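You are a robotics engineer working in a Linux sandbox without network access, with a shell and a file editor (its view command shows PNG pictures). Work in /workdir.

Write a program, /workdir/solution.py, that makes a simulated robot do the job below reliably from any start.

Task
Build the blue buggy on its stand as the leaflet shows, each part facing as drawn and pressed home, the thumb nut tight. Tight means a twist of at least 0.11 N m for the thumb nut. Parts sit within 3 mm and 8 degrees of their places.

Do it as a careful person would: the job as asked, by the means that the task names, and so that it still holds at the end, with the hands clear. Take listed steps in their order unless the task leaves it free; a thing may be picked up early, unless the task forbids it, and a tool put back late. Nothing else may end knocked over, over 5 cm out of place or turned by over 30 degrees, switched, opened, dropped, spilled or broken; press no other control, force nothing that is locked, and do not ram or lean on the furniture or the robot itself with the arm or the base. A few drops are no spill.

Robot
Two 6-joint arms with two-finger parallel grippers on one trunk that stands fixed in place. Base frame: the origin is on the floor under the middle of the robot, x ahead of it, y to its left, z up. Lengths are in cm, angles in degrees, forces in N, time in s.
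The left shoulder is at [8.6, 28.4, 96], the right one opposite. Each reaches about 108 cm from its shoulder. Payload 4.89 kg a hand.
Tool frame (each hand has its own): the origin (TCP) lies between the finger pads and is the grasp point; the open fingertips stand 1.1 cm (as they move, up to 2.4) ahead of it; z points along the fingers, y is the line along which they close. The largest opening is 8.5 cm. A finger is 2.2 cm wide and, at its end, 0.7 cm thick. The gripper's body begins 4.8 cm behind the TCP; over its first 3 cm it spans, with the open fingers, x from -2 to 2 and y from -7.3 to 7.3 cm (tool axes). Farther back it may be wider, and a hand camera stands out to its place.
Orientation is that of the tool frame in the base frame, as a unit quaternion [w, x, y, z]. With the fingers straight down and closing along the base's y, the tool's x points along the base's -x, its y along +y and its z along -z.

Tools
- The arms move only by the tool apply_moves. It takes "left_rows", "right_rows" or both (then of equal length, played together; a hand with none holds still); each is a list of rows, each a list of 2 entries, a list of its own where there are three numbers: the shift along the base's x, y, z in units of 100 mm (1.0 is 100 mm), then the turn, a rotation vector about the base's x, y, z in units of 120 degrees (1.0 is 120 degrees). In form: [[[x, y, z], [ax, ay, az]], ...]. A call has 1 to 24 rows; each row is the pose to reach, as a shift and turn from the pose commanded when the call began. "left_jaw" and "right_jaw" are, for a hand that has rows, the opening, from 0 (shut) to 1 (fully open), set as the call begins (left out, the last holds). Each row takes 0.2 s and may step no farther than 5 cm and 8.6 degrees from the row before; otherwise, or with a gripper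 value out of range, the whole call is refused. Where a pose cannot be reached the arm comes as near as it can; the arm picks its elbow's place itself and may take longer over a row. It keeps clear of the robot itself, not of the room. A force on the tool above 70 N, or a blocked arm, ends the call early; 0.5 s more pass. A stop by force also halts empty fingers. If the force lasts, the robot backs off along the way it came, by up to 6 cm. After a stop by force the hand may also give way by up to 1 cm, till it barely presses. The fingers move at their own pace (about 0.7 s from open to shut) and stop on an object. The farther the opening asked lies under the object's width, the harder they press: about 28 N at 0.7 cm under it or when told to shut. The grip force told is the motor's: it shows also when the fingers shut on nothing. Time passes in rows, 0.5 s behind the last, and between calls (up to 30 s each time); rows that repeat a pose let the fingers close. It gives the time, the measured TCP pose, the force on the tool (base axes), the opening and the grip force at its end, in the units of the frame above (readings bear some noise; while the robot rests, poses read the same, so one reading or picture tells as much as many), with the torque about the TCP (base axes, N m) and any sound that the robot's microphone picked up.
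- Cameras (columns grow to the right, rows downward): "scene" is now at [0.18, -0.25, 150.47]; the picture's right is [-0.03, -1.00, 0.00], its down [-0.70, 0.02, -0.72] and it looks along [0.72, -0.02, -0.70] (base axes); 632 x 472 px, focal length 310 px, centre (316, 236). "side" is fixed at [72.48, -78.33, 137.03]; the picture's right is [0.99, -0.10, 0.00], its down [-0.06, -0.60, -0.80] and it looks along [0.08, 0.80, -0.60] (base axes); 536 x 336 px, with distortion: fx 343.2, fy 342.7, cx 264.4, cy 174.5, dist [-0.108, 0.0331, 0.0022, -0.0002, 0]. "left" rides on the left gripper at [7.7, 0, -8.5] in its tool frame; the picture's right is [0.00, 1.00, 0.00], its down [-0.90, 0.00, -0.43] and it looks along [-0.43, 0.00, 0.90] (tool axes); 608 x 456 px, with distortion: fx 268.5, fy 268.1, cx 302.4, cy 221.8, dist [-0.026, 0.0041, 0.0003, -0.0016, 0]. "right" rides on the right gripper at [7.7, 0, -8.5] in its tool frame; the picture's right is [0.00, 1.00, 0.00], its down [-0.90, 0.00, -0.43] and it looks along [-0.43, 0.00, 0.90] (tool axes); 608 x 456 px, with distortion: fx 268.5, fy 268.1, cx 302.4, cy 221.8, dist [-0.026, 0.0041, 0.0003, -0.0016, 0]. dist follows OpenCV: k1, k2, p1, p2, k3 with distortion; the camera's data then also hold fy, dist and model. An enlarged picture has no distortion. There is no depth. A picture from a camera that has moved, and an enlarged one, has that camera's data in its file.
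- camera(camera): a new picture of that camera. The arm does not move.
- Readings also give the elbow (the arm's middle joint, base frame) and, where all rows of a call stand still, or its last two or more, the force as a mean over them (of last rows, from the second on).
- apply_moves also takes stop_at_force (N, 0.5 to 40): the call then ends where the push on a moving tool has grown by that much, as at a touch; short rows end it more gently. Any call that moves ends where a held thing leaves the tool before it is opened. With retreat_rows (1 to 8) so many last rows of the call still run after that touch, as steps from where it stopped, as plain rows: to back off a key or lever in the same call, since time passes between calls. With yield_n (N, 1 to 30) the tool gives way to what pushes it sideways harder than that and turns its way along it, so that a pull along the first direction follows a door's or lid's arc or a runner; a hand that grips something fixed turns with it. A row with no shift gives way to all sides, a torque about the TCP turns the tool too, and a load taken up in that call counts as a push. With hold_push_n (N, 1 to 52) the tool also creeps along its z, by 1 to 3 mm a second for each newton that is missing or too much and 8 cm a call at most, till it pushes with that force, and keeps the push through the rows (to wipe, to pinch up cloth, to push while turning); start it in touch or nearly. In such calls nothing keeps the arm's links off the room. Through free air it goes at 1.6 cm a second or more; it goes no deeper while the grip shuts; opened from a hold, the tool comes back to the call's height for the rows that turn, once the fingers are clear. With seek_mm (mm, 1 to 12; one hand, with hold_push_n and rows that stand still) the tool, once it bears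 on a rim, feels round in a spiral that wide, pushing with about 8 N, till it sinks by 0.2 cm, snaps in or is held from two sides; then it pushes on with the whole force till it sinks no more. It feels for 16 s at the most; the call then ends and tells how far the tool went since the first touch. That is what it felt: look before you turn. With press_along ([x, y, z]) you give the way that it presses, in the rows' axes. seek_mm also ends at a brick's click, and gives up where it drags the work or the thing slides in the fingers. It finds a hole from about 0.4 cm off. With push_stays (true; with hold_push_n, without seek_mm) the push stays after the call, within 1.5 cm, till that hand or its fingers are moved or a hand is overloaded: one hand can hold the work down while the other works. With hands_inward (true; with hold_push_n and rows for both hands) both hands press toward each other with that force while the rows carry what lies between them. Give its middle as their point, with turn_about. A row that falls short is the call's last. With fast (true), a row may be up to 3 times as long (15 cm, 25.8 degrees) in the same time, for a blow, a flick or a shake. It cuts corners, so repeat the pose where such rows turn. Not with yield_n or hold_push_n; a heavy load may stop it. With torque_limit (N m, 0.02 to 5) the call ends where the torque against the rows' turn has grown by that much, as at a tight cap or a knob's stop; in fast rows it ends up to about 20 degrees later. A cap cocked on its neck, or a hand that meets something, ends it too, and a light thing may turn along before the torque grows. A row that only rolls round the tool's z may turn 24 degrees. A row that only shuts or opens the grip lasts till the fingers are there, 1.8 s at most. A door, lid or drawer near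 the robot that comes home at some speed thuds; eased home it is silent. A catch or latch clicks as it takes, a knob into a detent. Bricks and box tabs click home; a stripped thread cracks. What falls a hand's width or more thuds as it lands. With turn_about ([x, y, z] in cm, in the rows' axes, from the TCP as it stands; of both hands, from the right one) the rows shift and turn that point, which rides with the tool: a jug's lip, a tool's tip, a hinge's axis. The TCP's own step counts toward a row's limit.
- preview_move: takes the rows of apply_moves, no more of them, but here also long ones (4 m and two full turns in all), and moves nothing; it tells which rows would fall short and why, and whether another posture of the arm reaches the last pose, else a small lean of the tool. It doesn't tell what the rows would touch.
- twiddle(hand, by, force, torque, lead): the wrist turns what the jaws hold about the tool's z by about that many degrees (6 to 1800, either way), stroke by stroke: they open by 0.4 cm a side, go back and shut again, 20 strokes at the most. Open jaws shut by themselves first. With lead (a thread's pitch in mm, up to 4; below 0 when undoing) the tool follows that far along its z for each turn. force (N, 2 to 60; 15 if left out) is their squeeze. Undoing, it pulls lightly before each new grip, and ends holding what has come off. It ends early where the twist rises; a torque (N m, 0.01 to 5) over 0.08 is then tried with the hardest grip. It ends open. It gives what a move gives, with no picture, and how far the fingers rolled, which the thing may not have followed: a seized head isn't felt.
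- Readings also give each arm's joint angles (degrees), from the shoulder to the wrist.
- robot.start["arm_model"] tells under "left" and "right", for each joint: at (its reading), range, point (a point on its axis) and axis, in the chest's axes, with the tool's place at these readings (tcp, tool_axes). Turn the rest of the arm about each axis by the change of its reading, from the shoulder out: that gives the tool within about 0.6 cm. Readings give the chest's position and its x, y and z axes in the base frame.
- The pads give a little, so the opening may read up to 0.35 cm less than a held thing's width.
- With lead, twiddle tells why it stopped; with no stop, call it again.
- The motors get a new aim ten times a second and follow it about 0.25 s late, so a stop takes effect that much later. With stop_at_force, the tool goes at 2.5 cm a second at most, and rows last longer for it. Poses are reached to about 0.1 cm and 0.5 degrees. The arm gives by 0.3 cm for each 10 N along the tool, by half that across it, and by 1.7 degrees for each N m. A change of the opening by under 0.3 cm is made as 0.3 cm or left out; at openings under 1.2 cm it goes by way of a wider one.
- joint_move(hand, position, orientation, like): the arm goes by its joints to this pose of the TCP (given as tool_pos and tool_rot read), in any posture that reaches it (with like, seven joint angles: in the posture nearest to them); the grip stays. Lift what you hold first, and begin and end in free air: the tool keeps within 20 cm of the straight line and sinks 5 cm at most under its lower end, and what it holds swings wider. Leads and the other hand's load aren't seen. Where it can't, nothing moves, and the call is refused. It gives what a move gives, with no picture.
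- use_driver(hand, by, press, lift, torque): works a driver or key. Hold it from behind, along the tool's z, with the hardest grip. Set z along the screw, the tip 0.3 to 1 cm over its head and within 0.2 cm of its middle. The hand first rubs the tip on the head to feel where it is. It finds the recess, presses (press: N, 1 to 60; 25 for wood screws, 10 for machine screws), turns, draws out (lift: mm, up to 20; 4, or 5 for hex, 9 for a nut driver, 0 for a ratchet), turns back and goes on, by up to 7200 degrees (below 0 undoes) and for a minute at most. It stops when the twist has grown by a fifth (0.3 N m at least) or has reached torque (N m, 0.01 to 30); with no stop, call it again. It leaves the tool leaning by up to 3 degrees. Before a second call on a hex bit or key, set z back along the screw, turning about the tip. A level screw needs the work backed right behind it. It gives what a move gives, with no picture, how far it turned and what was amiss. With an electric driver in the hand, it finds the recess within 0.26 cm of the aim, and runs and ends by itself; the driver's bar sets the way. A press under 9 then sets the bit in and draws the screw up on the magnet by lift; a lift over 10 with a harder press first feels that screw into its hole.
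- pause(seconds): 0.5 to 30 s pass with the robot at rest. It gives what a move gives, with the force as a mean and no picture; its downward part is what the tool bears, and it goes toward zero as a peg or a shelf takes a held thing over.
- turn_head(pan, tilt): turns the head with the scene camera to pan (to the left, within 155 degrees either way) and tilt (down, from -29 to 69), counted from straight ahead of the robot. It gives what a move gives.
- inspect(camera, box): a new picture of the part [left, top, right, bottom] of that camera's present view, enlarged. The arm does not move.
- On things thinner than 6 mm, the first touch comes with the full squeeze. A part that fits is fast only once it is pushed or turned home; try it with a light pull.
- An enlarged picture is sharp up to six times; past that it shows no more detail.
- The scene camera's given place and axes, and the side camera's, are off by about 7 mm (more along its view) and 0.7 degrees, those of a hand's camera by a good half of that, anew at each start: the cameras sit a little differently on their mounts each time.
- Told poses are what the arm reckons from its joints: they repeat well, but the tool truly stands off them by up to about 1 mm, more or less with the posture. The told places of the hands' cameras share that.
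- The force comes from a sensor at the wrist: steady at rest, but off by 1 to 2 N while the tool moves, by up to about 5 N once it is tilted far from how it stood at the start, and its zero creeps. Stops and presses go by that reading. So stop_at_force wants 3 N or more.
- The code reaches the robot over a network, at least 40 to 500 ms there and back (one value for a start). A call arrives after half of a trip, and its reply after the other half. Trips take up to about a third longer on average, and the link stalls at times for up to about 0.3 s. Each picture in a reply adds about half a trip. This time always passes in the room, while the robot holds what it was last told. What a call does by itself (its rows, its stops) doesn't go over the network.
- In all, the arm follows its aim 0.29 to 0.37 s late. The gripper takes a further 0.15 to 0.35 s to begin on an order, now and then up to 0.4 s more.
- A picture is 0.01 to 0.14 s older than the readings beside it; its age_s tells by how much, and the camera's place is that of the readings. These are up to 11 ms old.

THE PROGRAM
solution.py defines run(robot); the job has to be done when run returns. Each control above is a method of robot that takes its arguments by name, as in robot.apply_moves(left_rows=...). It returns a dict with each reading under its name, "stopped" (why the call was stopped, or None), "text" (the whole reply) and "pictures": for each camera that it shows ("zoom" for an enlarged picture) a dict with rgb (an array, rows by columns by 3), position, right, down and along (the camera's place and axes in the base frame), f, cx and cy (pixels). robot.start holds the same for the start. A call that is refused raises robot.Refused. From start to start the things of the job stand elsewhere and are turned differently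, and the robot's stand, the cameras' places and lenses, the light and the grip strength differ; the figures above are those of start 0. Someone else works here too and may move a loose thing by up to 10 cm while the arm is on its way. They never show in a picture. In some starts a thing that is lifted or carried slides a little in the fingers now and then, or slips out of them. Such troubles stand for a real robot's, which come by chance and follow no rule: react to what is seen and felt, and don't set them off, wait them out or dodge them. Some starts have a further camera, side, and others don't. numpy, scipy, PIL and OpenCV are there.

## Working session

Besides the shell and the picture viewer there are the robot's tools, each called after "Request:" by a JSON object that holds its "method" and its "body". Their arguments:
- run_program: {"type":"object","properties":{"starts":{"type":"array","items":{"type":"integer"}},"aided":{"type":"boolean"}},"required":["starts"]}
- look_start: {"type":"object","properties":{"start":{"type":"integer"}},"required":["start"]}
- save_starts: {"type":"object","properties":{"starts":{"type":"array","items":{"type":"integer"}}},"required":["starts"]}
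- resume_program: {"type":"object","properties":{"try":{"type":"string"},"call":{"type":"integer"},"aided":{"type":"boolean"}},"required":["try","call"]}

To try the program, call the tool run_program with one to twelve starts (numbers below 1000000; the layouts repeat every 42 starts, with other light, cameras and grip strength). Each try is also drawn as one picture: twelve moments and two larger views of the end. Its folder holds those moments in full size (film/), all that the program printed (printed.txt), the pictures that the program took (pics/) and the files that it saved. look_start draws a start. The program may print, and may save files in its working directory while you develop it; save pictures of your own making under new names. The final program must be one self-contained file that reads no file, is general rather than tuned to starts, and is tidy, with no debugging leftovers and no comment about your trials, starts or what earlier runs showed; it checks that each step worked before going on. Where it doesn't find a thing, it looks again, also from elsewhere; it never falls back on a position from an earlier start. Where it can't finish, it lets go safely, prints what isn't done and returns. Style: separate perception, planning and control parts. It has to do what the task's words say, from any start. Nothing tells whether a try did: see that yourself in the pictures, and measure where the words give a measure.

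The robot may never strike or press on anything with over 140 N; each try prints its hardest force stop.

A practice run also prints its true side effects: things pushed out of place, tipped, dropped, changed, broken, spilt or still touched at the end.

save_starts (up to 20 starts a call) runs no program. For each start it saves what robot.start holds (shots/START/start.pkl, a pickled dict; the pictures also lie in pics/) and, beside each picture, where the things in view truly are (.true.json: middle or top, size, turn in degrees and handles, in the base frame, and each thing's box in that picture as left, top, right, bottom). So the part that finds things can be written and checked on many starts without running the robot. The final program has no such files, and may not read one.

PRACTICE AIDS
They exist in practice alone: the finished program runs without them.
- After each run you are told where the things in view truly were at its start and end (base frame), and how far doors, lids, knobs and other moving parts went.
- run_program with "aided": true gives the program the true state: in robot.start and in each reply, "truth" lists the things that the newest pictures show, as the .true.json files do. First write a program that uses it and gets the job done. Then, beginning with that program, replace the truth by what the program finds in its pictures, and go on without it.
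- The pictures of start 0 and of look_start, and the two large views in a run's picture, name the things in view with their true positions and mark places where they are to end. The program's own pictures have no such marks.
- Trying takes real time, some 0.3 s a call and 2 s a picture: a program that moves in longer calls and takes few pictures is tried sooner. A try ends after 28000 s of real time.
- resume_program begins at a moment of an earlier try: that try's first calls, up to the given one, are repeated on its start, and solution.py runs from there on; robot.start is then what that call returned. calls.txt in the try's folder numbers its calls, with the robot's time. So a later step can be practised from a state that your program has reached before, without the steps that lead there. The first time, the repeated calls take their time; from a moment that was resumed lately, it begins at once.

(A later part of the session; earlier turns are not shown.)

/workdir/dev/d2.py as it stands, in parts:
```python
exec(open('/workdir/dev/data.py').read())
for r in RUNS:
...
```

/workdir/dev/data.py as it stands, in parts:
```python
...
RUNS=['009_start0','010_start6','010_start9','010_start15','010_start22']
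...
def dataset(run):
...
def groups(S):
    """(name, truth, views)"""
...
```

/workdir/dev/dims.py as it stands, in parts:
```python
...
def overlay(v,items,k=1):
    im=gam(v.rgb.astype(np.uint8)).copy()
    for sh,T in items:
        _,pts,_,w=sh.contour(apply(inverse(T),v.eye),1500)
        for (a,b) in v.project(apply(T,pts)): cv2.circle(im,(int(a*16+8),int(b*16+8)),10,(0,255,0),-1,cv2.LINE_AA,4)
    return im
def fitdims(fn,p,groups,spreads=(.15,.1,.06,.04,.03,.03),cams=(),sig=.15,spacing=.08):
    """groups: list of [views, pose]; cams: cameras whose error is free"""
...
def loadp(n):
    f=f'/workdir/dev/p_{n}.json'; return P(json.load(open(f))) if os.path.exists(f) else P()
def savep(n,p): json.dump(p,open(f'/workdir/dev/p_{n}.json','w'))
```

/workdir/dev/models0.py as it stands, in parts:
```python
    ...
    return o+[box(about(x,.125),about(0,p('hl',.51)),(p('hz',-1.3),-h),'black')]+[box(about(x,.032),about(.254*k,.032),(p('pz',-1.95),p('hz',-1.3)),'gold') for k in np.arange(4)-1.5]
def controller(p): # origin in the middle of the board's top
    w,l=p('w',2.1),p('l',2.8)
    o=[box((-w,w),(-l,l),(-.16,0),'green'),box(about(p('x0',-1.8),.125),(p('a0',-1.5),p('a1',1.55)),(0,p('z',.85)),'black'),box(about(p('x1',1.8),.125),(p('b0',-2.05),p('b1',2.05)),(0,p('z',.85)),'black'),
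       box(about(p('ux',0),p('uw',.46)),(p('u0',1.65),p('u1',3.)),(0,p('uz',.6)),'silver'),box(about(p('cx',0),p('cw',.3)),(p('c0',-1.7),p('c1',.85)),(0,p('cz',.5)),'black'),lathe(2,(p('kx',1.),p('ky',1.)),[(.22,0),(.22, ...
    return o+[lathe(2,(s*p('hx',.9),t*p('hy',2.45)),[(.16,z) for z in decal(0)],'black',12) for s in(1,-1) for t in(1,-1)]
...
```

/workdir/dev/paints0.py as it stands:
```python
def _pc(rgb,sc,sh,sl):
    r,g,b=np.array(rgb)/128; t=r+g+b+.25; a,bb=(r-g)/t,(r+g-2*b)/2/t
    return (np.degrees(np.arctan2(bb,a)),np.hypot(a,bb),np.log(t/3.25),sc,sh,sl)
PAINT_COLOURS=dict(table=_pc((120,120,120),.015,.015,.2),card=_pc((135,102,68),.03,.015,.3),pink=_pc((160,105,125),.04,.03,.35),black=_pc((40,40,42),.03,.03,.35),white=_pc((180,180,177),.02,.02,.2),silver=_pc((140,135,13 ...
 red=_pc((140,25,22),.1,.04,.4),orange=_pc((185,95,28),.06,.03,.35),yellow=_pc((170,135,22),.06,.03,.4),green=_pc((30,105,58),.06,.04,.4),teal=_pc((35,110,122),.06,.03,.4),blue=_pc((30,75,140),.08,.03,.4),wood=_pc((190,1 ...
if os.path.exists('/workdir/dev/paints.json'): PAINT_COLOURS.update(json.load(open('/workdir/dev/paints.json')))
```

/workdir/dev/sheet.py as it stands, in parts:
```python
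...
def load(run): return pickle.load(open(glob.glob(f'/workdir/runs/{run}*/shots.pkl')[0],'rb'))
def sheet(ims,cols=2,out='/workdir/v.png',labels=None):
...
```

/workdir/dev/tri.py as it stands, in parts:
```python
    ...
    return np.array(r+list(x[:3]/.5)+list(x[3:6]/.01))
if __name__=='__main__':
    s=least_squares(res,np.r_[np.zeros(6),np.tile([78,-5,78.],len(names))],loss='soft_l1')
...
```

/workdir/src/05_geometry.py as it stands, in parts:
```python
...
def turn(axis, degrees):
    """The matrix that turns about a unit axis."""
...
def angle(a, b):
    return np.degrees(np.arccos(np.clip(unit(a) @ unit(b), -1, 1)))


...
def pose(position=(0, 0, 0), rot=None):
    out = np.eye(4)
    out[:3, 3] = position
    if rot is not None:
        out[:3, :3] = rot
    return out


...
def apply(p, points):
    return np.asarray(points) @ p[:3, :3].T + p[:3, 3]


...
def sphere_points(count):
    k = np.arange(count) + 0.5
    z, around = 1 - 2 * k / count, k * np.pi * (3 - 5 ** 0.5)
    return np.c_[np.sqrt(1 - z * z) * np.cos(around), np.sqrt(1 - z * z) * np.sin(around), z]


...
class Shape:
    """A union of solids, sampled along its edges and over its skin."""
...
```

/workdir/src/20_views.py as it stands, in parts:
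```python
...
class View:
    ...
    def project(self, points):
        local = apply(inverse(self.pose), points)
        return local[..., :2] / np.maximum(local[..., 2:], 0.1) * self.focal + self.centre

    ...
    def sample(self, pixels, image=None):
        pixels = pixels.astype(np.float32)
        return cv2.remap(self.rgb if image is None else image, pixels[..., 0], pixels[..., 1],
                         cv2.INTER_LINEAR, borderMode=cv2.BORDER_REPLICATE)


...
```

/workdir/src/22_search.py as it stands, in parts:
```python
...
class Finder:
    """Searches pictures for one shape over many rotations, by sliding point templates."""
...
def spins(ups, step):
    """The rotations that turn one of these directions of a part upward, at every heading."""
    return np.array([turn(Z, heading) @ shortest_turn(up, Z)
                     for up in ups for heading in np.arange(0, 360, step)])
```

View /workdir/v.png

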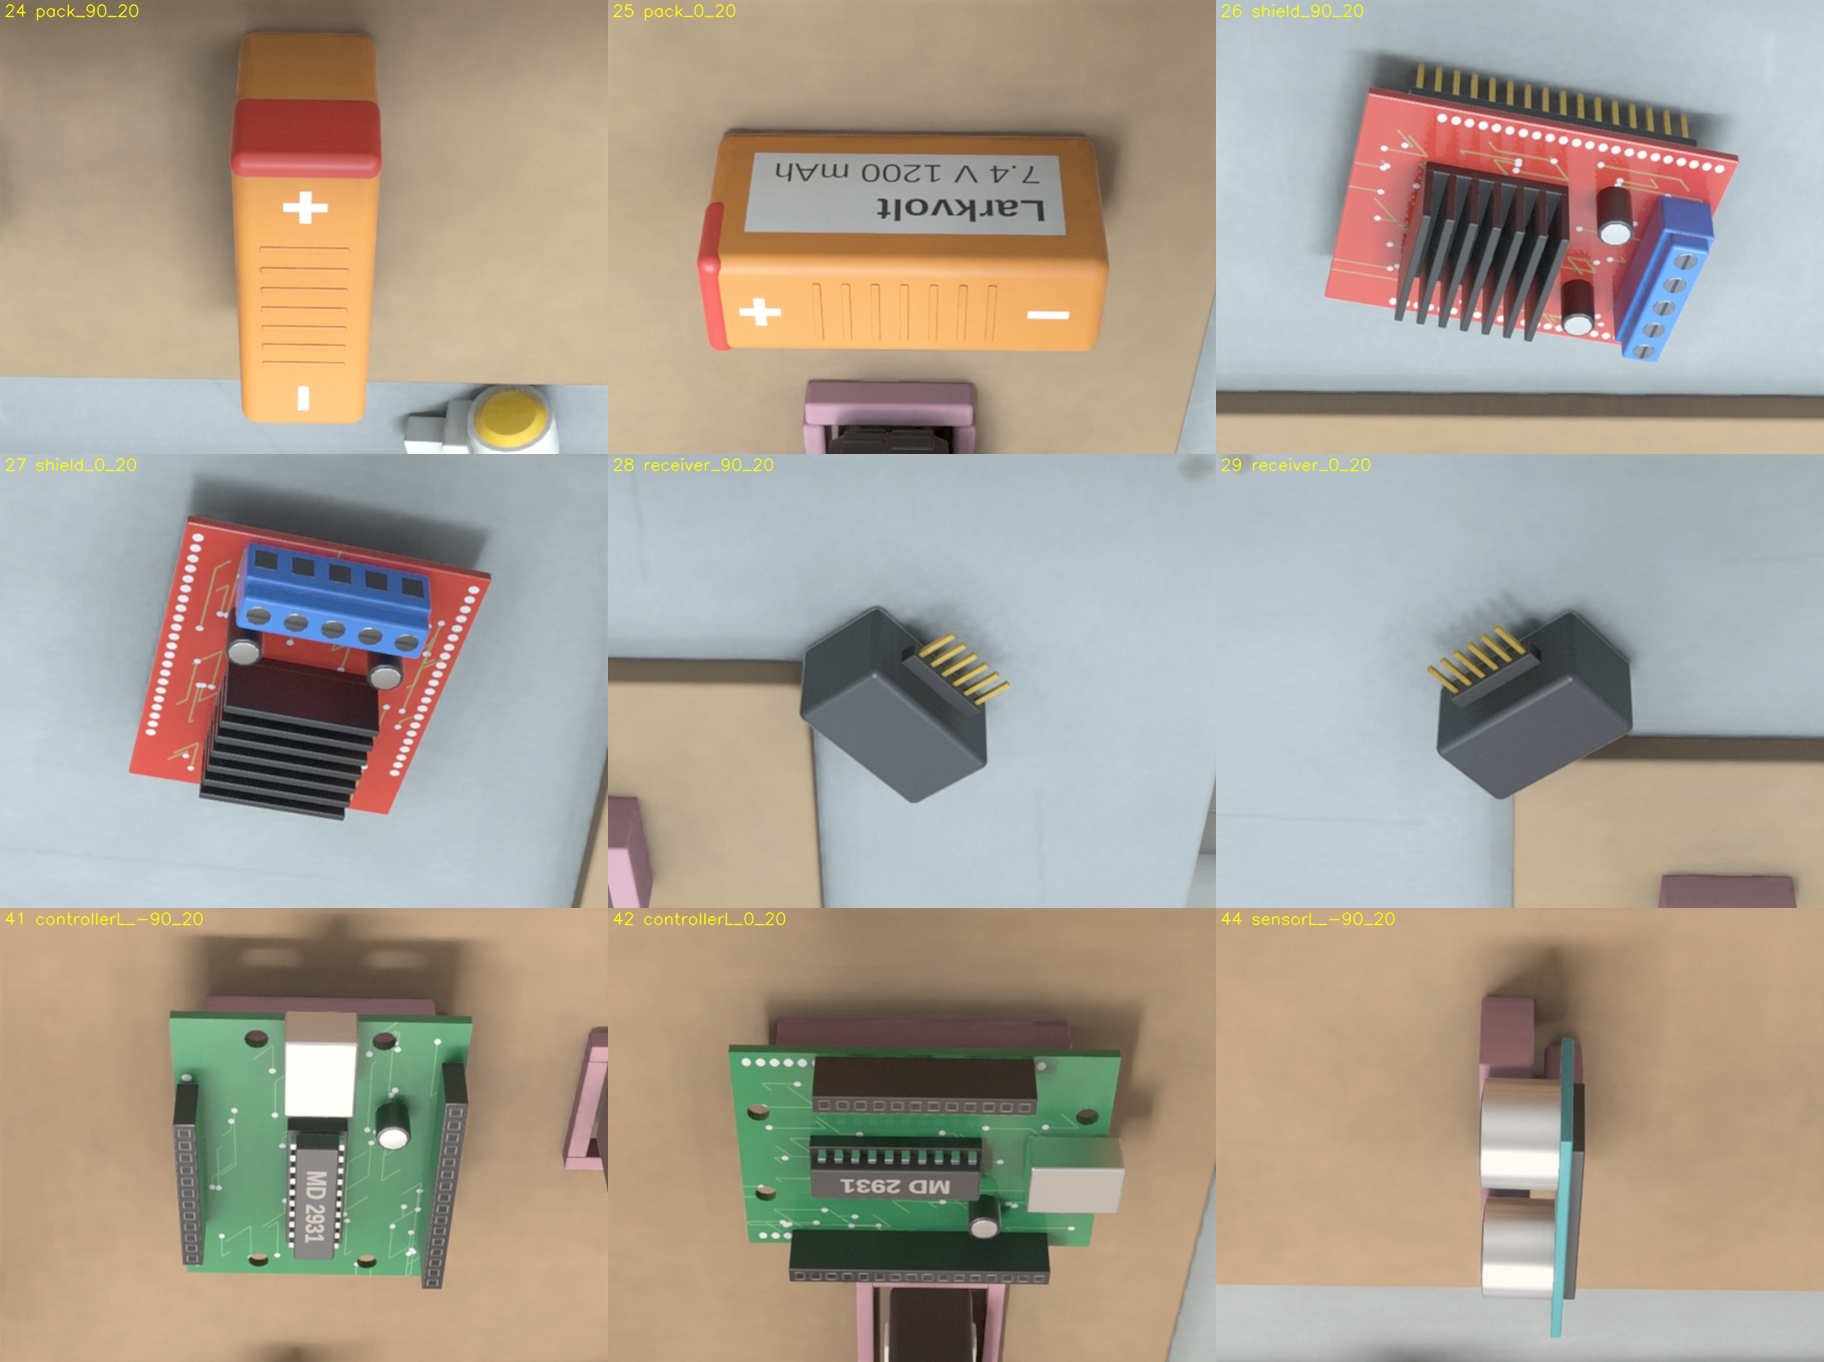

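```bash
cd /workdir && cat > dev/d3.py <<'EOF'
exec(open('/workdir/dev/data.py').read())
ALL=spins(sphere_points(90),15)
SIX=spins([X,-X,Y,-Y,Z,-Z],10)
def find(n,t,views,F):
    c=np.array(t['centre'])
    if n in('motor','wheel','clamp','controller'):
        base=[0,180] if n=='wheel' else [0]
        rots=np.array([turn(Z,b+a)@(turn(X,180) if (n=='motor' and f) else np.eye(3)) for b in base for a in range(-15,16,5) for f in(0,1)])
        floors=np.arange(74.4,76.2,.2)
    else: rots=np.concatenate([ALL,SIX]); floors=[74,74.2,74.4,74.6,74.8]
    return F.find(views,c,1.0,rots,floors)
if __name__=='__main__':
    out={}; F={}
    for run in RUNS:
        S,C,T=dataset(run)
        for i,(n,t,views) in enumerate(groups(S)):
            if n not in F: F[n]=Finder(Shape(globals()[n](loadp(n)),.1),.2)
            t0=time.time(); f=find(n,t,views,F[n])
            print(run,i,n,'%.2f %.2f'%(f.edges,f.paint),apply(f.pose,F[n].shape.middle)-t['centre'],t['tilt'],round(angle(f.pose[:3,2],Z)),'%.1fs'%(time.time()-t0),flush=True)
            out[run,i]=f.pose
    pickle.dump(out,open('/workdir/dev/poses.pkl','wb'))
EOF
python3 dev/d3.py
```

```text
009_start0 0 motor 0.59 0.46 [-0.08 -0.13  0.02] 90 1 0.5s
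009_start0 1 wheel 0.52 0.75 [ 0.   -0.12 -0.03] 90 1 0.3s
009_start0 2 lamp 0.68 0.47 [-0.02 -0.06 -0.09] 79 78 0.9s
009_start0 3 nut 0.82 0.87 [-0.   -0.1   0.02] 0 0 0.8s
009_start0 4 battery 0.64 0.59 [-0.01 -0.1   0.01] 90 89 1.0s
009_start0 5 shield 0.61 0.55 [-0.04 -0.08 -0.03] 0 0 1.3s
009_start0 6 receiver 0.74 0.83 [-0.03 -0.13 -0.05] 118 121 1.0s
009_start0 7 motor 0.55 0.42 [-0.06 -0.02 -0.  ] 90 178 0.3s
009_start0 8 clamp 0.79 0.72 [-0.07 -0.07  0.02] 0 1 0.3s
009_start0 9 wheel 0.53 0.78 [ 0.   -0.01  0.03] 90 2 0.3s
009_start0 10 lamp 0.62 0.37 [-0.01 -0.06  0.13] 93 94 0.6s
009_start0 11 controller 0.53 0.51 [-0.03 -0.1   0.05] 0 2 0.2s
009_start0 12 sensor 0.56 0.71 [ 0.03 -0.03  0.01] 90 92 1.3s
010_start6 0 motor 0.64 0.47 [-0.07 -0.01  0.03] 90 1 0.3s
010_start6 1 wheel 0.58 0.76 [ 0.03 -0.02 -0.05] 90 5 0.3s
010_start6 2 lamp 0.68 0.42 [ 0.04 -0.11  0.01] 84 84 0.6s
010_start6 3 nut 0.80 0.92 [-0.   -0.03 -0.06] 52 52 0.6s
010_start6 4 battery 0.68 0.58 [-0.03 -0.05  0.04] 90 89 0.7s
010_start6 5 shield 0.65 0.60 [-0.01 -0.09  0.1 ] 9 9 0.9s
010_start6 6 receiver 0.79 0.73 [0.06 0.   0.01] 90 90 0.7s
010_start6 7 motor 0.63 0.43 [-0.06  0.   -0.02] 90 179 0.4s
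010_start6 8 clamp 0.85 0.68 [ 0.02  0.01 -0.06] 0 1 0.3s
010_start6 9 wheel 0.56 0.78 [-0.06  0.03 -0.05] 90 5 0.3s
010_start6 10 lamp 0.69 0.48 [ 0.    0.04 -0.05] 79 78 0.6s
010_start6 11 controller 0.60 0.53 [ 0.01 -0.03  0.03] 0 2 0.3s
010_start6 12 sensor 0.61 0.79 [-0.06  0.05 -0.04] 116 114 0.8s
010_start9 0 motor 0.60 0.46 [-0.06  0.05 -0.01] 90 1 0.3s
010_start9 1 wheel 0.52 0.76 [-0.04 -0.01 -0.03] 90 2 0.2s
010_start9 2 lamp 0.68 0.44 [-0.08  0.01 -0.01] 68 68 0.6s
010_start9 3 nut 0.75 0.87 [-0.02  0.04  0.02] 0 0 0.6s
010_start9 4 battery 0.69 0.51 [0.   0.07 0.01] 90 90 0.7s
010_start9 5 shield 0.63 0.62 [-0.04  0.09  0.05] 9 9 0.8s
010_start9 6 receiver 0.77 0.65 [ 0.01  0.01 -0.03] 90 90 0.7s
010_start9 7 motor 0.58 0.42 [ 0.01 -0.   -0.03] 90 178 0.3s
010_start9 8 clamp 0.83 0.73 [-0.07 -0.02 -0.04] 0 1 0.3s
010_start9 9 wheel 0.54 0.78 [-0.04  0.02 -0.05] 90 5 0.3s
010_start9 10 lamp 0.63 0.43 [-0.03  0.07  0.02] 90 88 0.6s
010_start9 11 controller 0.59 0.49 [-0.    0.01 -0.01] 0 2 0.3s
010_start9 12 sensor 0.58 0.77 [-0.    0.02 -0.1 ] 110 109 0.8s
010_start15 0 motor 0.59 0.49 [-0.06 -0.    0.06] 90 1 0.3s
010_start15 1 wheel 0.51 0.77 [-0.03 -0.02  0.04] 90 0 0.2s
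010_start15 2 lamp 0.65 0.50 [ 0.01 -0.03  0.03] 133 132 0.6s
010_start15 3 nut 0.81 0.87 [-0.03 -0.01  0.12] 0 0 0.6s
010_start15 4 battery 0.67 0.55 [-0.04 -0.03  0.09] 90 90 0.7s
010_start15 5 shield 0.61 0.59 [-0.01  0.    0.13] 9 9 0.8s
010_start15 6 receiver 0.76 0.69 [-0.   -0.01  0.02] 90 90 0.7s
010_start15 7 motor 0.62 0.42 [ 0.03 -0.04 -0.03] 90 178 0.4s
010_start15 8 clamp 0.84 0.68 [ 0.07 -0.04 -0.03] 0 1 0.3s
010_start15 9 wheel 0.54 0.76 [-0.05 -0.03  0.  ] 90 4 0.3s
010_start15 10 lamp 0.69 0.45 [ 0.11  0.04 -0.02] 82 81 0.6s
010_start15 11 controller 0.60 0.52 [0.04 0.02 0.  ] 0 3 0.3s
010_start15 12 sensor 0.66 0.67 [ 0.01  0.04 -0.07] 2 5 0.8s
010_start22 0 motor 0.60 0.50 [-0.11 -0.08  0.01] 90 2 0.3s
010_start22 1 wheel 0.53 0.74 [-0.09 -0.08 -0.03] 90 1 0.2s
010_start22 2 lamp 0.71 0.49 [-0.18 -0.12  0.04] 94 93 0.6s
010_start22 3 nut 0.79 0.88 [-0.09 -0.09  0.06] 0 0 0.6s
010_start22 4 battery 0.44 0.57 [-0.05  0.01 -0.08] 90 78 0.7s
010_start22 5 shield 0.61 0.60 [-0.12 -0.1   0.13] 0 1 0.8s
010_start22 6 receiver 0.73 0.83 [-0.07 -0.02 -0.01] 90 91 0.7s
010_start22 7 motor 0.58 0.41 [-0.04 -0.1  -0.06] 90 180 0.3s
010_start22 8 clamp 0.80 0.71 [ 0.02 -0.11 -0.1 ] 0 1 0.3s
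010_start22 9 wheel 0.50 0.77 [ 0.01 -0.11 -0.08] 90 3 0.2s
010_start22 10 lamp 0.66 0.48 [ 0.05 -0.12 -0.13] 79 79 0.6s
010_start22 11 controller 0.57 0.54 [ 0.02 -0.1  -0.06] 0 3 0.3s
010_start22 12 sensor 0.61 0.78 [ 0.05 -0.05 -0.14] 90 90 0.8s
```

```bash
cd /workdir && cat > dev/d4.py <<'EOF'
exec(open('/workdir/dev/data.py').read())
PO=pickle.load(open('/workdir/dev/poses.pkl','rb'))
G={}
for run in RUNS:
    S,C,T=dataset(run)
    for i,(n,t,views) in enumerate(groups(S)):
        if (run,n)!=('010_start22','battery'): G.setdefault(n,[]).append([views,PO[run,i],(run,i)])
ims=[]
for n in sys.argv[1:]:
    p=loadp(n); g=[x[:2] for x in G[n]]
    sh=fitdims(globals()[n],p,g,spreads=(.12,.08,.06,.04,.03,.03),spacing=.1); savep(n,p)
    for x,y in zip(G[n],g): PO[x[2]]=y[1]
    ims+=[overlay(v,[(sh,g[k][1])]) for k,v in zip((0,1,2),(g[0][0][0],g[1][0][2],g[2][0][1]))]
pickle.dump(PO,open('/workdir/dev/poses.pkl','wb'))
sheet(ims,3)
EOF
python3 dev/d4.py motor wheel controller
```

```text
motor w=0.960 h=1.026 g0=-2.613 g1=1.095 c0=-4.809 cw=0.742 ch=1.014 s0=-5.020 sw=0.823 sh=0.292 e0=-5.311 e1=-4.816 ew=0.753 eh=1.000 r=0.267 y1=-2.130 r1=0.158 y2=-2.263 | match 0.59 rms 0.011
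wheel w=1.080 r0=2.572 r=2.794 w1=0.779 rr=2.117 | match 0.54 rms 0.013
controller w=2.112 l=2.813 x0=-1.927 a0=-1.603 a1=1.576 z=0.921 x1=1.883 b0=-2.089 b1=2.083 ux=-0.003 uw=0.485 u0=1.628 u1=3.001 uz=0.677 cx=0.007 cw=0.310 c0=-1.686 c1=0.875 cz=0.595 kx=1.064 ky=1.000 kz=0.538 hx=0.905 hy=2.459 | match 0.61 rms 0.011
```

View /workdir/v.png

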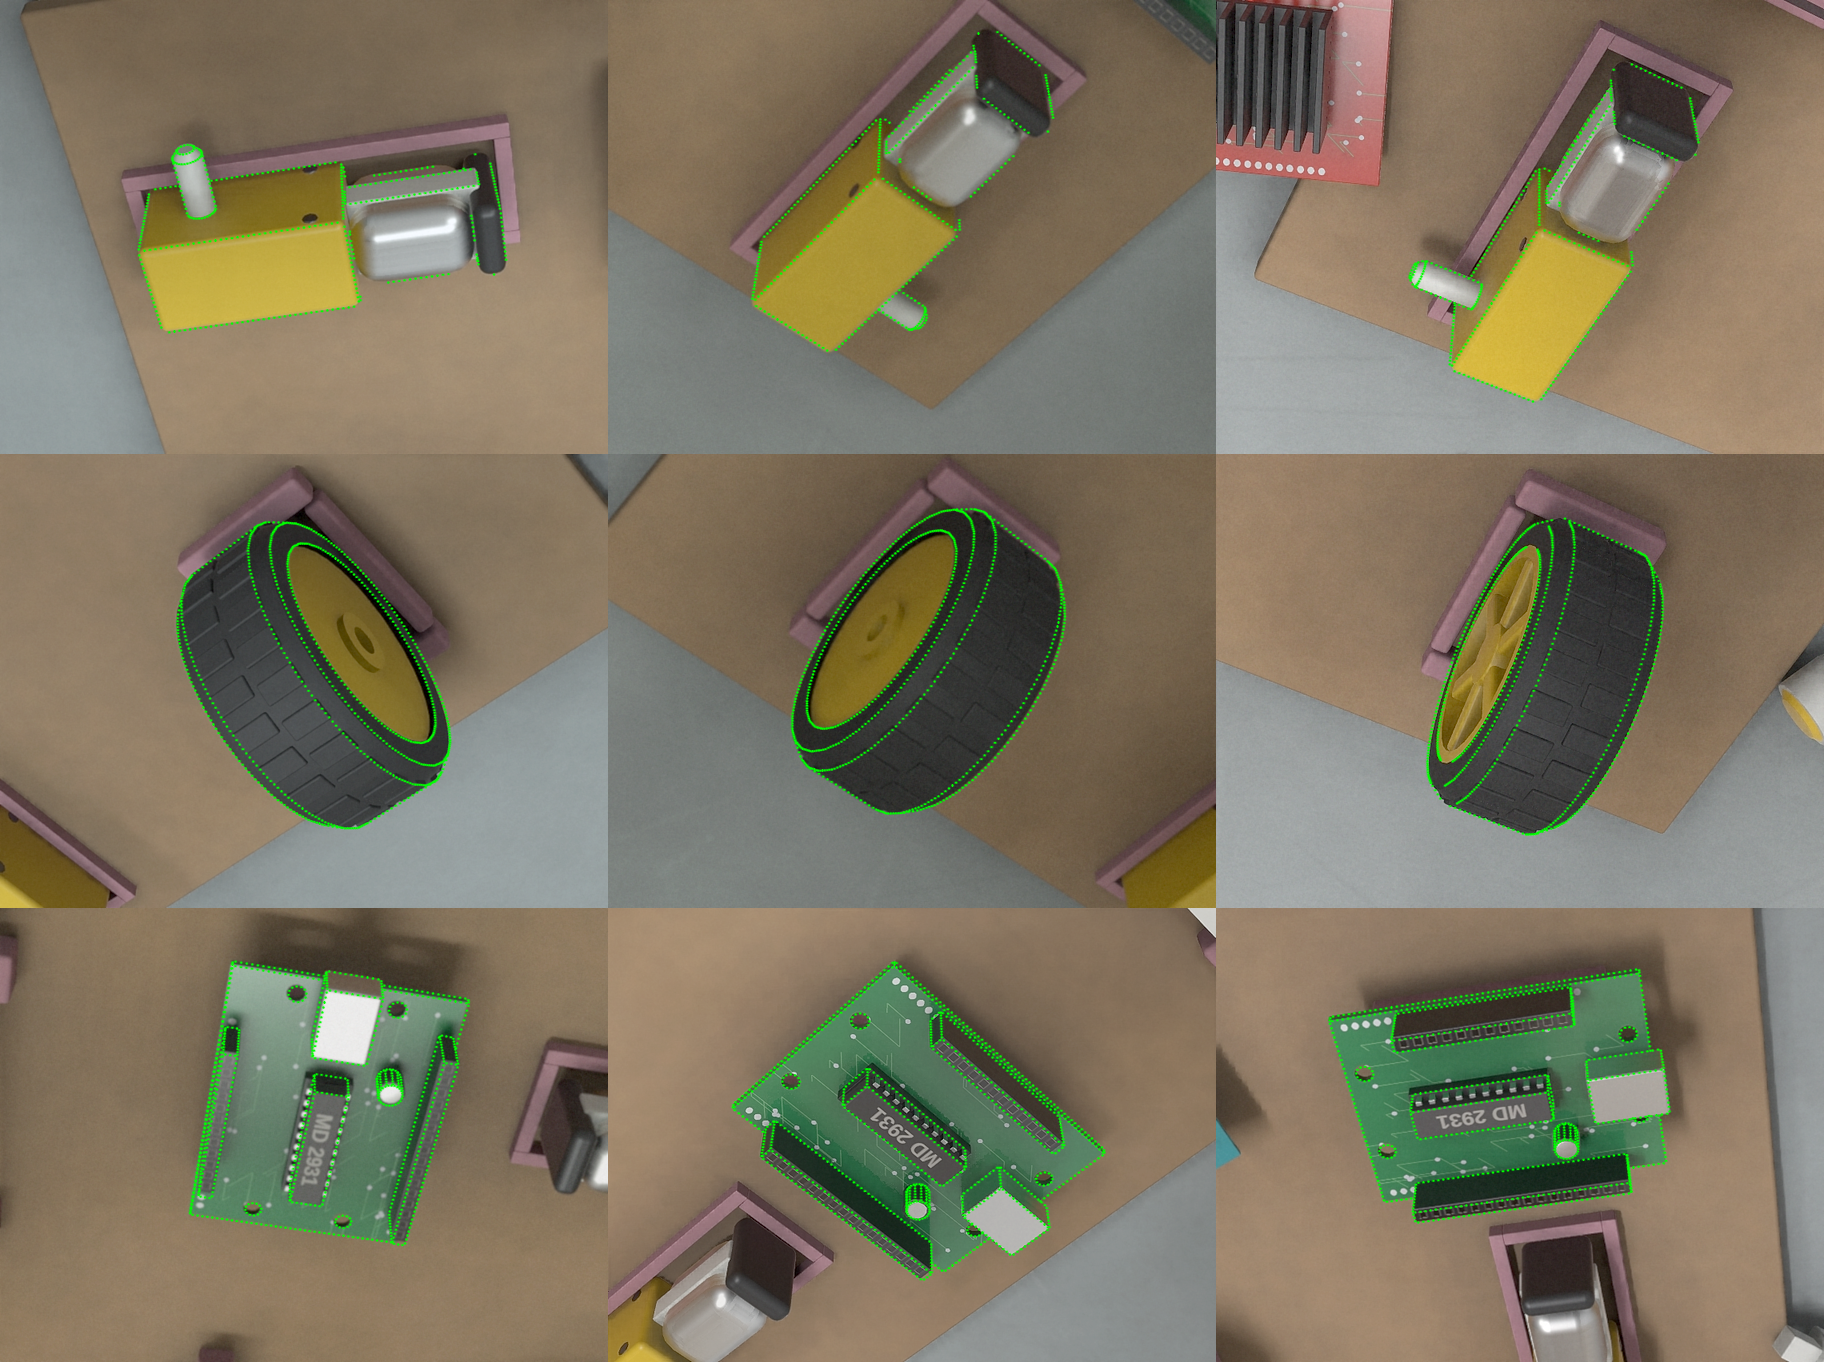

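```bash
cd /workdir && python3 dev/d4.py shield sensor receiver && cp v.png v1.png && python3 dev/d4.py lamp nut battery && cp v.png v2.png && python3 dev/d4.py clamp
```

```text
shield w=2.098 l=2.594 hx=0.000 hw=1.094 h0=-0.415 h1=1.623 hz=1.078 tw=1.247 t0=-2.370 t1=-1.732 tz0=0.686 t2=-1.838 tz=0.972 kx=1.006 ky=-1.070 kz=0.705 px=1.673? a=-0.200? z0=-0.410? z1=-0.961? b=-0.205? | match 0.59 rms 0.011
sensor l=2.251 h=1.044 bx=0.271 bl=1.701 b0=-0.690 b1=0.699 cy=1.305 cz=0.004 r=0.793 x=-1.186 r1=0.642 px=-0.000 hl=0.505 hz=-1.294 pz=-1.901 | match 0.67 rms 0.011
receiver w=0.683 l=1.287 h=0.740 hw=0.095 hl=0.766 hz=-1.010 lw=0.557 l0=-1.109 l1=0.665 l2=1.095 pz=-1.608 | match 0.64 rms 0.012
lamp sx=0.094 r0=0.792 r=0.801 x1=0.290? r1=0.599 x2=0.902 l0=0.671 l1=0.499 x0=-0.828 f=0.547 fy=0.537 z1=-1.248 z0=-0.762 s=0.293 sy=0.290 z2=-2.048 | match 0.64 rms 0.011
nut r=1.181 z0=-0.501 r1=0.688 z1=-1.008 rh=0.269 | match 0.68 rms 0.011
battery w=0.934 l=2.790 h=1.391 cw=0.933? c0=-2.816 c1=-2.538? c2=0.100? c3=1.414 ly=0.000? ll=2.150? lz=0.000? lh=0.950? m=2.003 | match 0.64 rms 0.010
clamp l=4.706 w=1.007 h=0.391 q=0.546 | match 0.75 rms 0.009
```

View /workdir/v1.png

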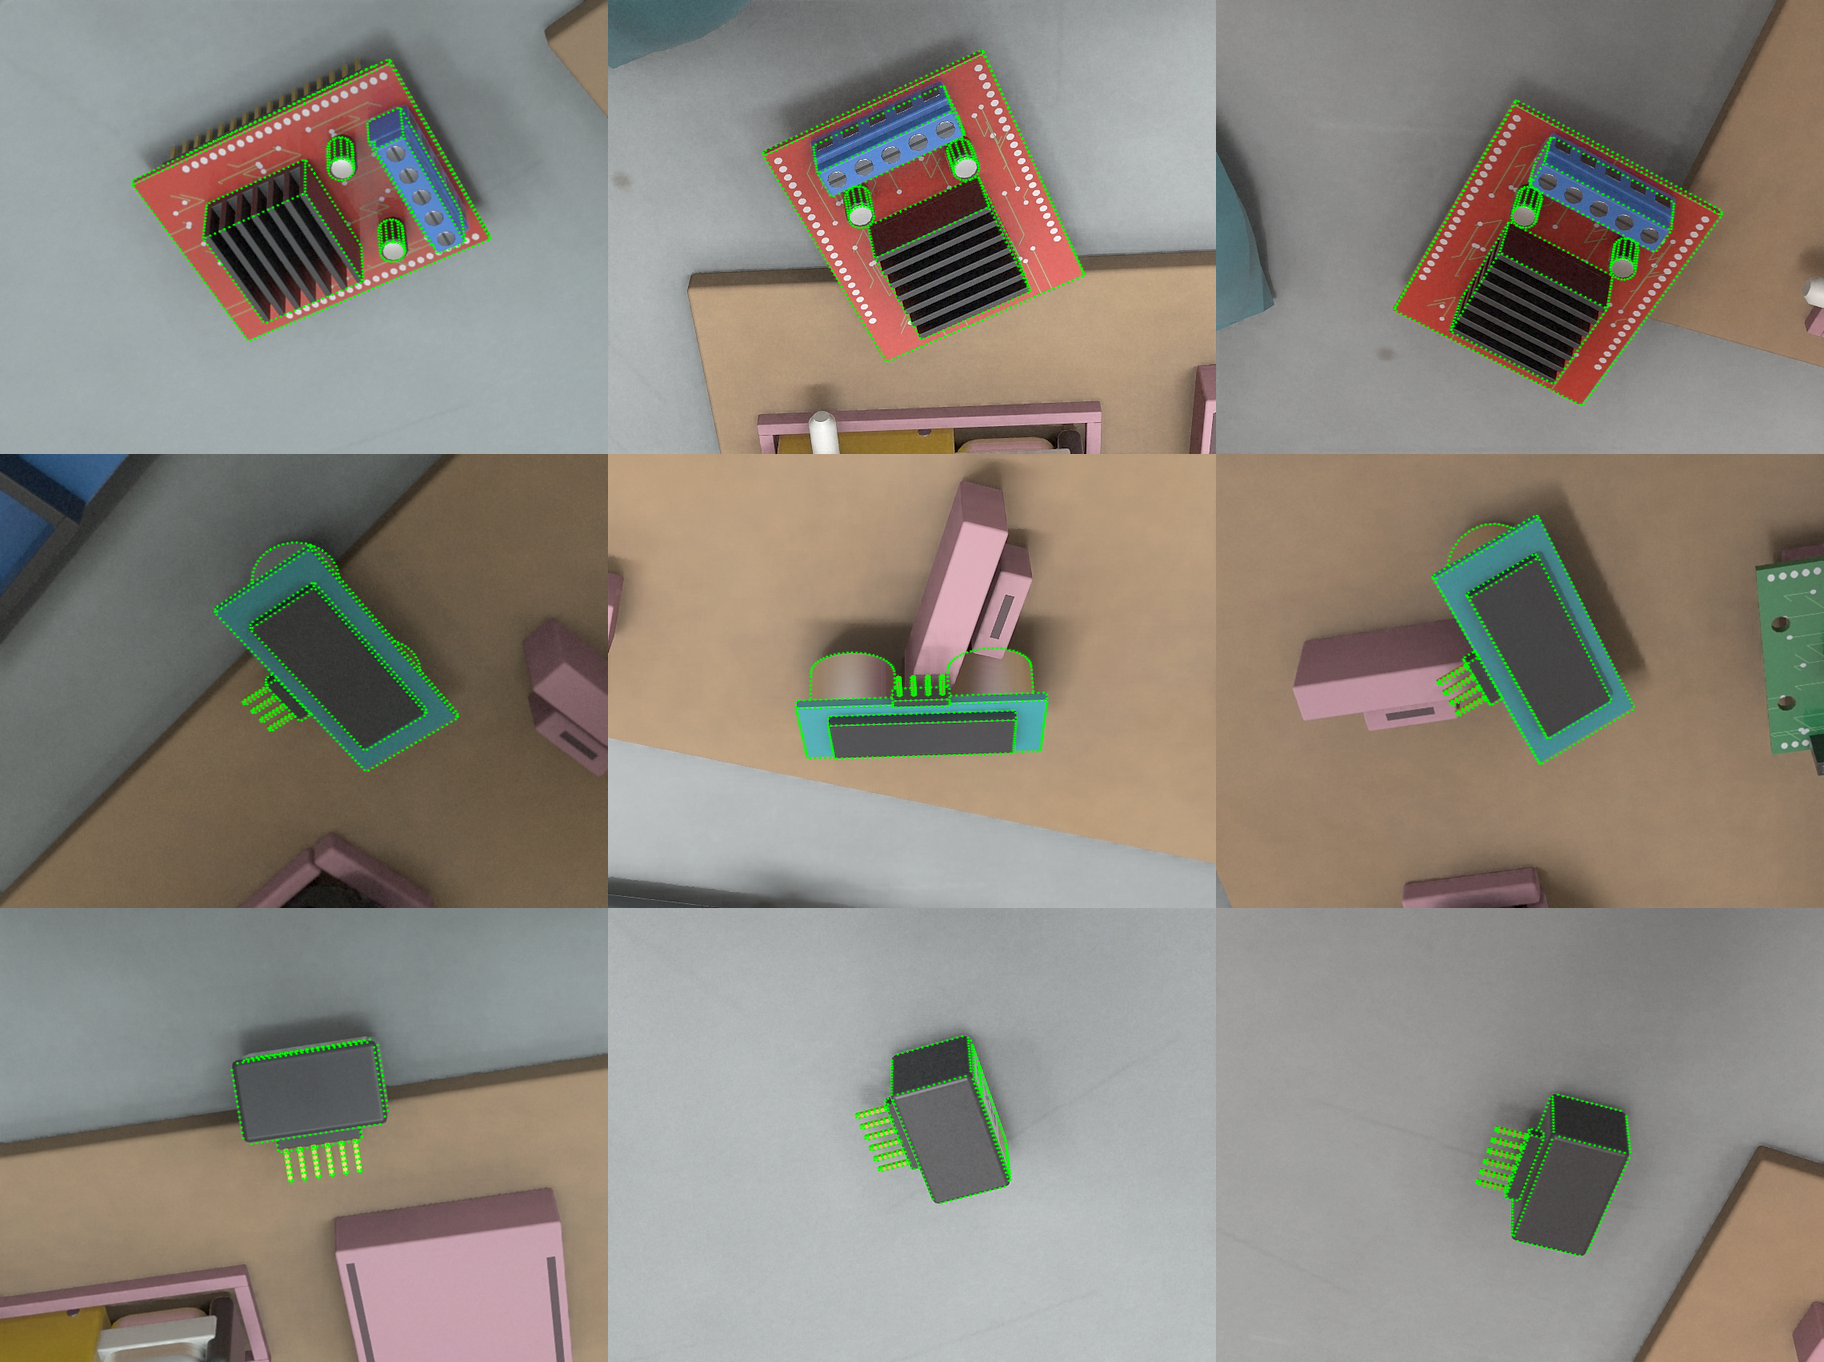

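View /workdir/v2.png

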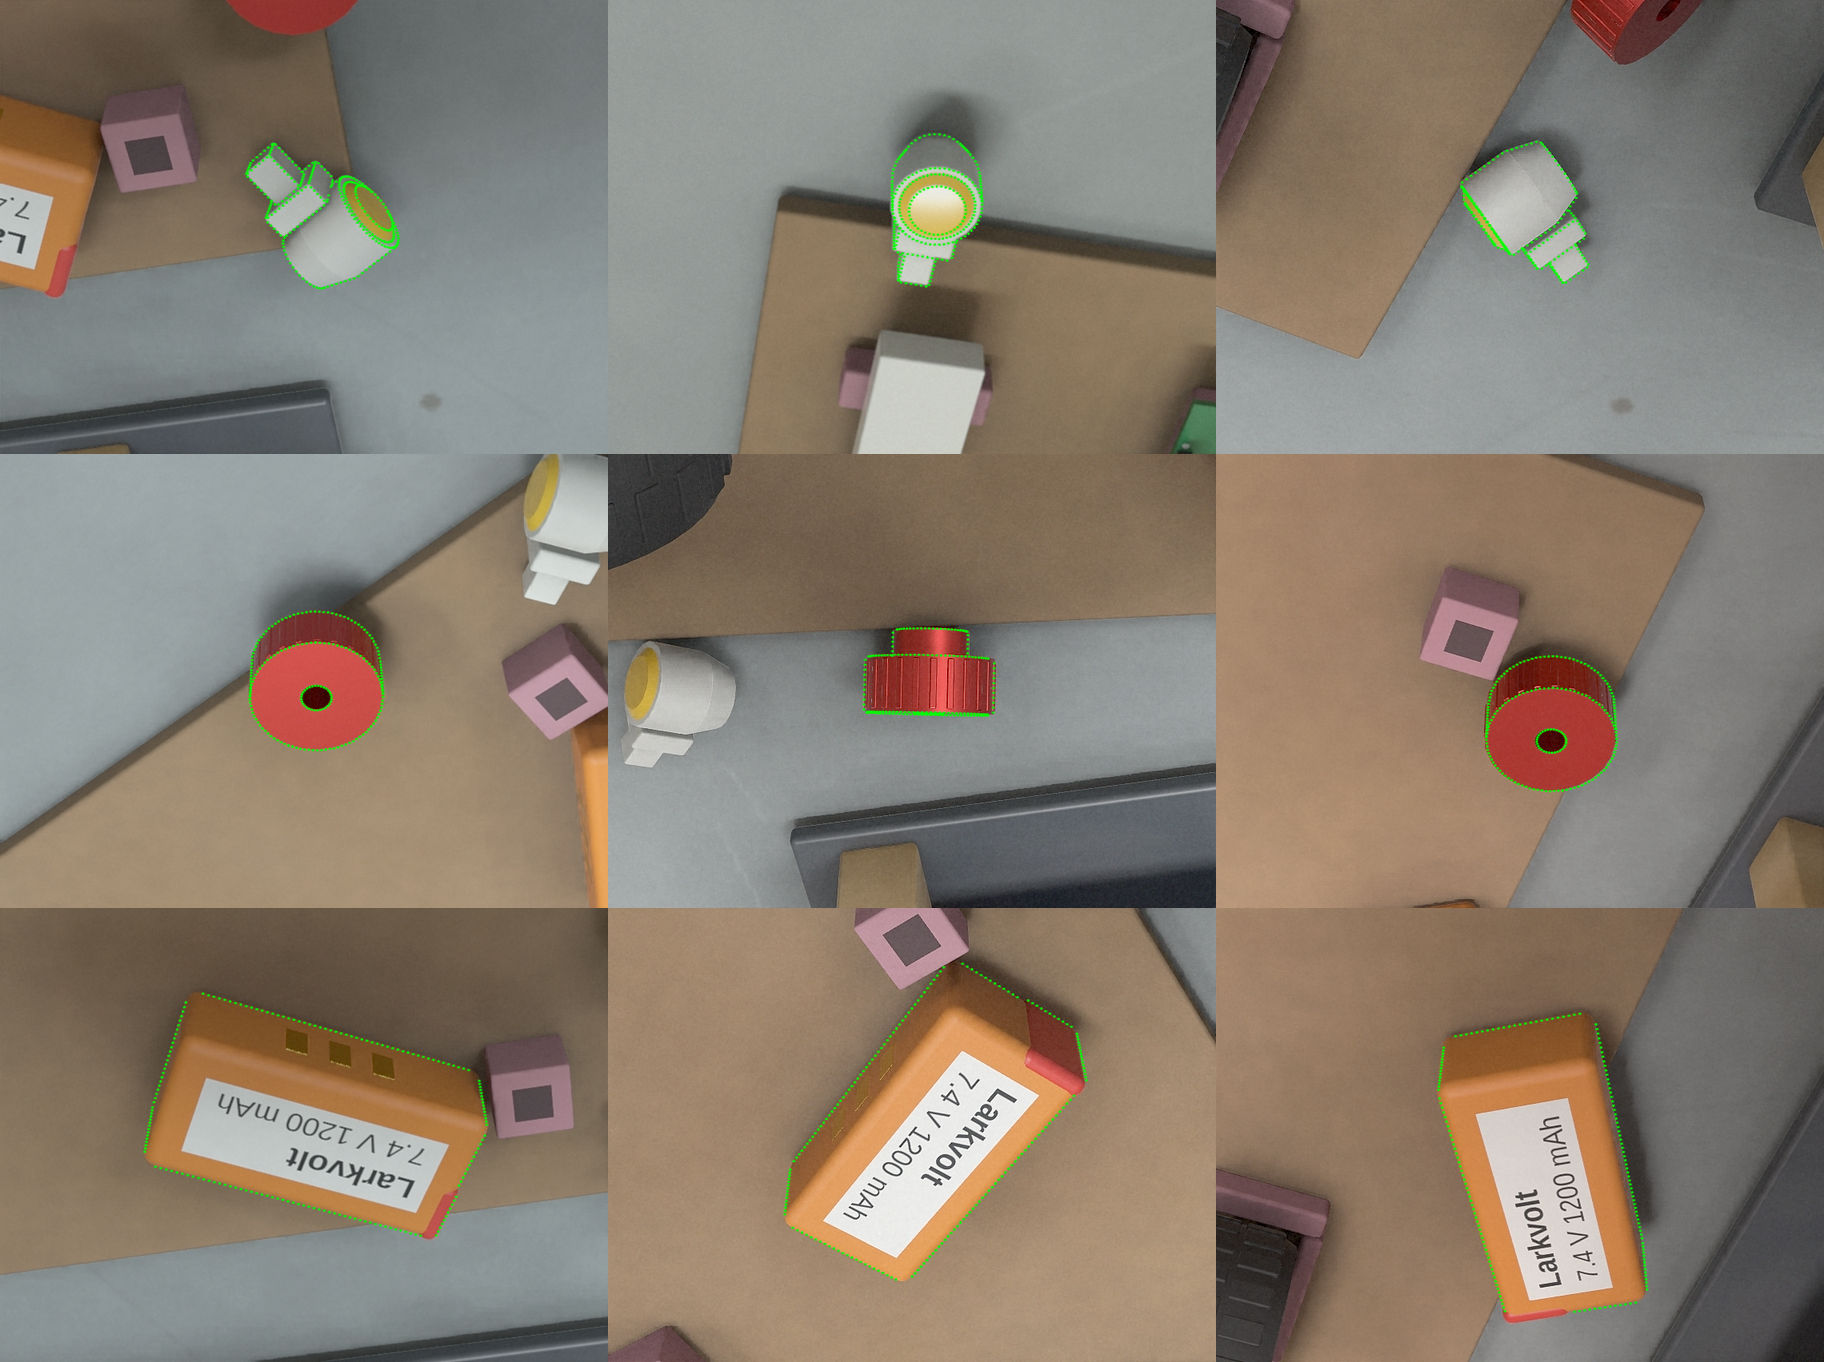

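```bash
cd /workdir && cat > dev/d5.py <<'EOF'
exec(open('/workdir/dev/data.py').read())
PO=pickle.load(open('/workdir/dev/poses.pkl','rb'))
def ortho(v,c,half,z,k=30):
    t=(np.arange(2*half*k)+.5)/k-half
    g=np.stack(np.broadcast_arrays(c[0]-t[:,None],c[1]-t[None,:],z),-1)
    im=gam(v.sample(v.project(g)).clip(0,255).astype(np.uint8)).copy()
    for a in range(-half,half+1,2):
        p=int((half-a)*k); cv2.line(im,(p,0),(p,8),(0,255,0)); cv2.line(im,(0,p),(8,p),(0,255,0)); cv2.putText(im,str(a),(p-6,22),0,.4,(0,255,0)); cv2.putText(im,str(a),(10,p+4),0,.4,(0,255,0))
        for b in range(-half,half+1,2): cv2.circle(im,(p,int((half-b)*k)),1,(0,255,0),-1)
    return im
if __name__=='__main__':
    S,C,T=dataset('009_start0')
    print([(t['name'],t['centre'],t['yaw'],t['size']) for t in S[0]['truth'] if 'card' in t['name'] or 'stand' in t['name']])
    sheet([ortho(S[k]['v'],c,14,75.7) for k,c in((53,(78.5,20)),(29,(79,-20)),(54,(78.5,20)),(30,(79,-20)))],2)
EOF
python3 dev/d5.py
```

```text
[]
```

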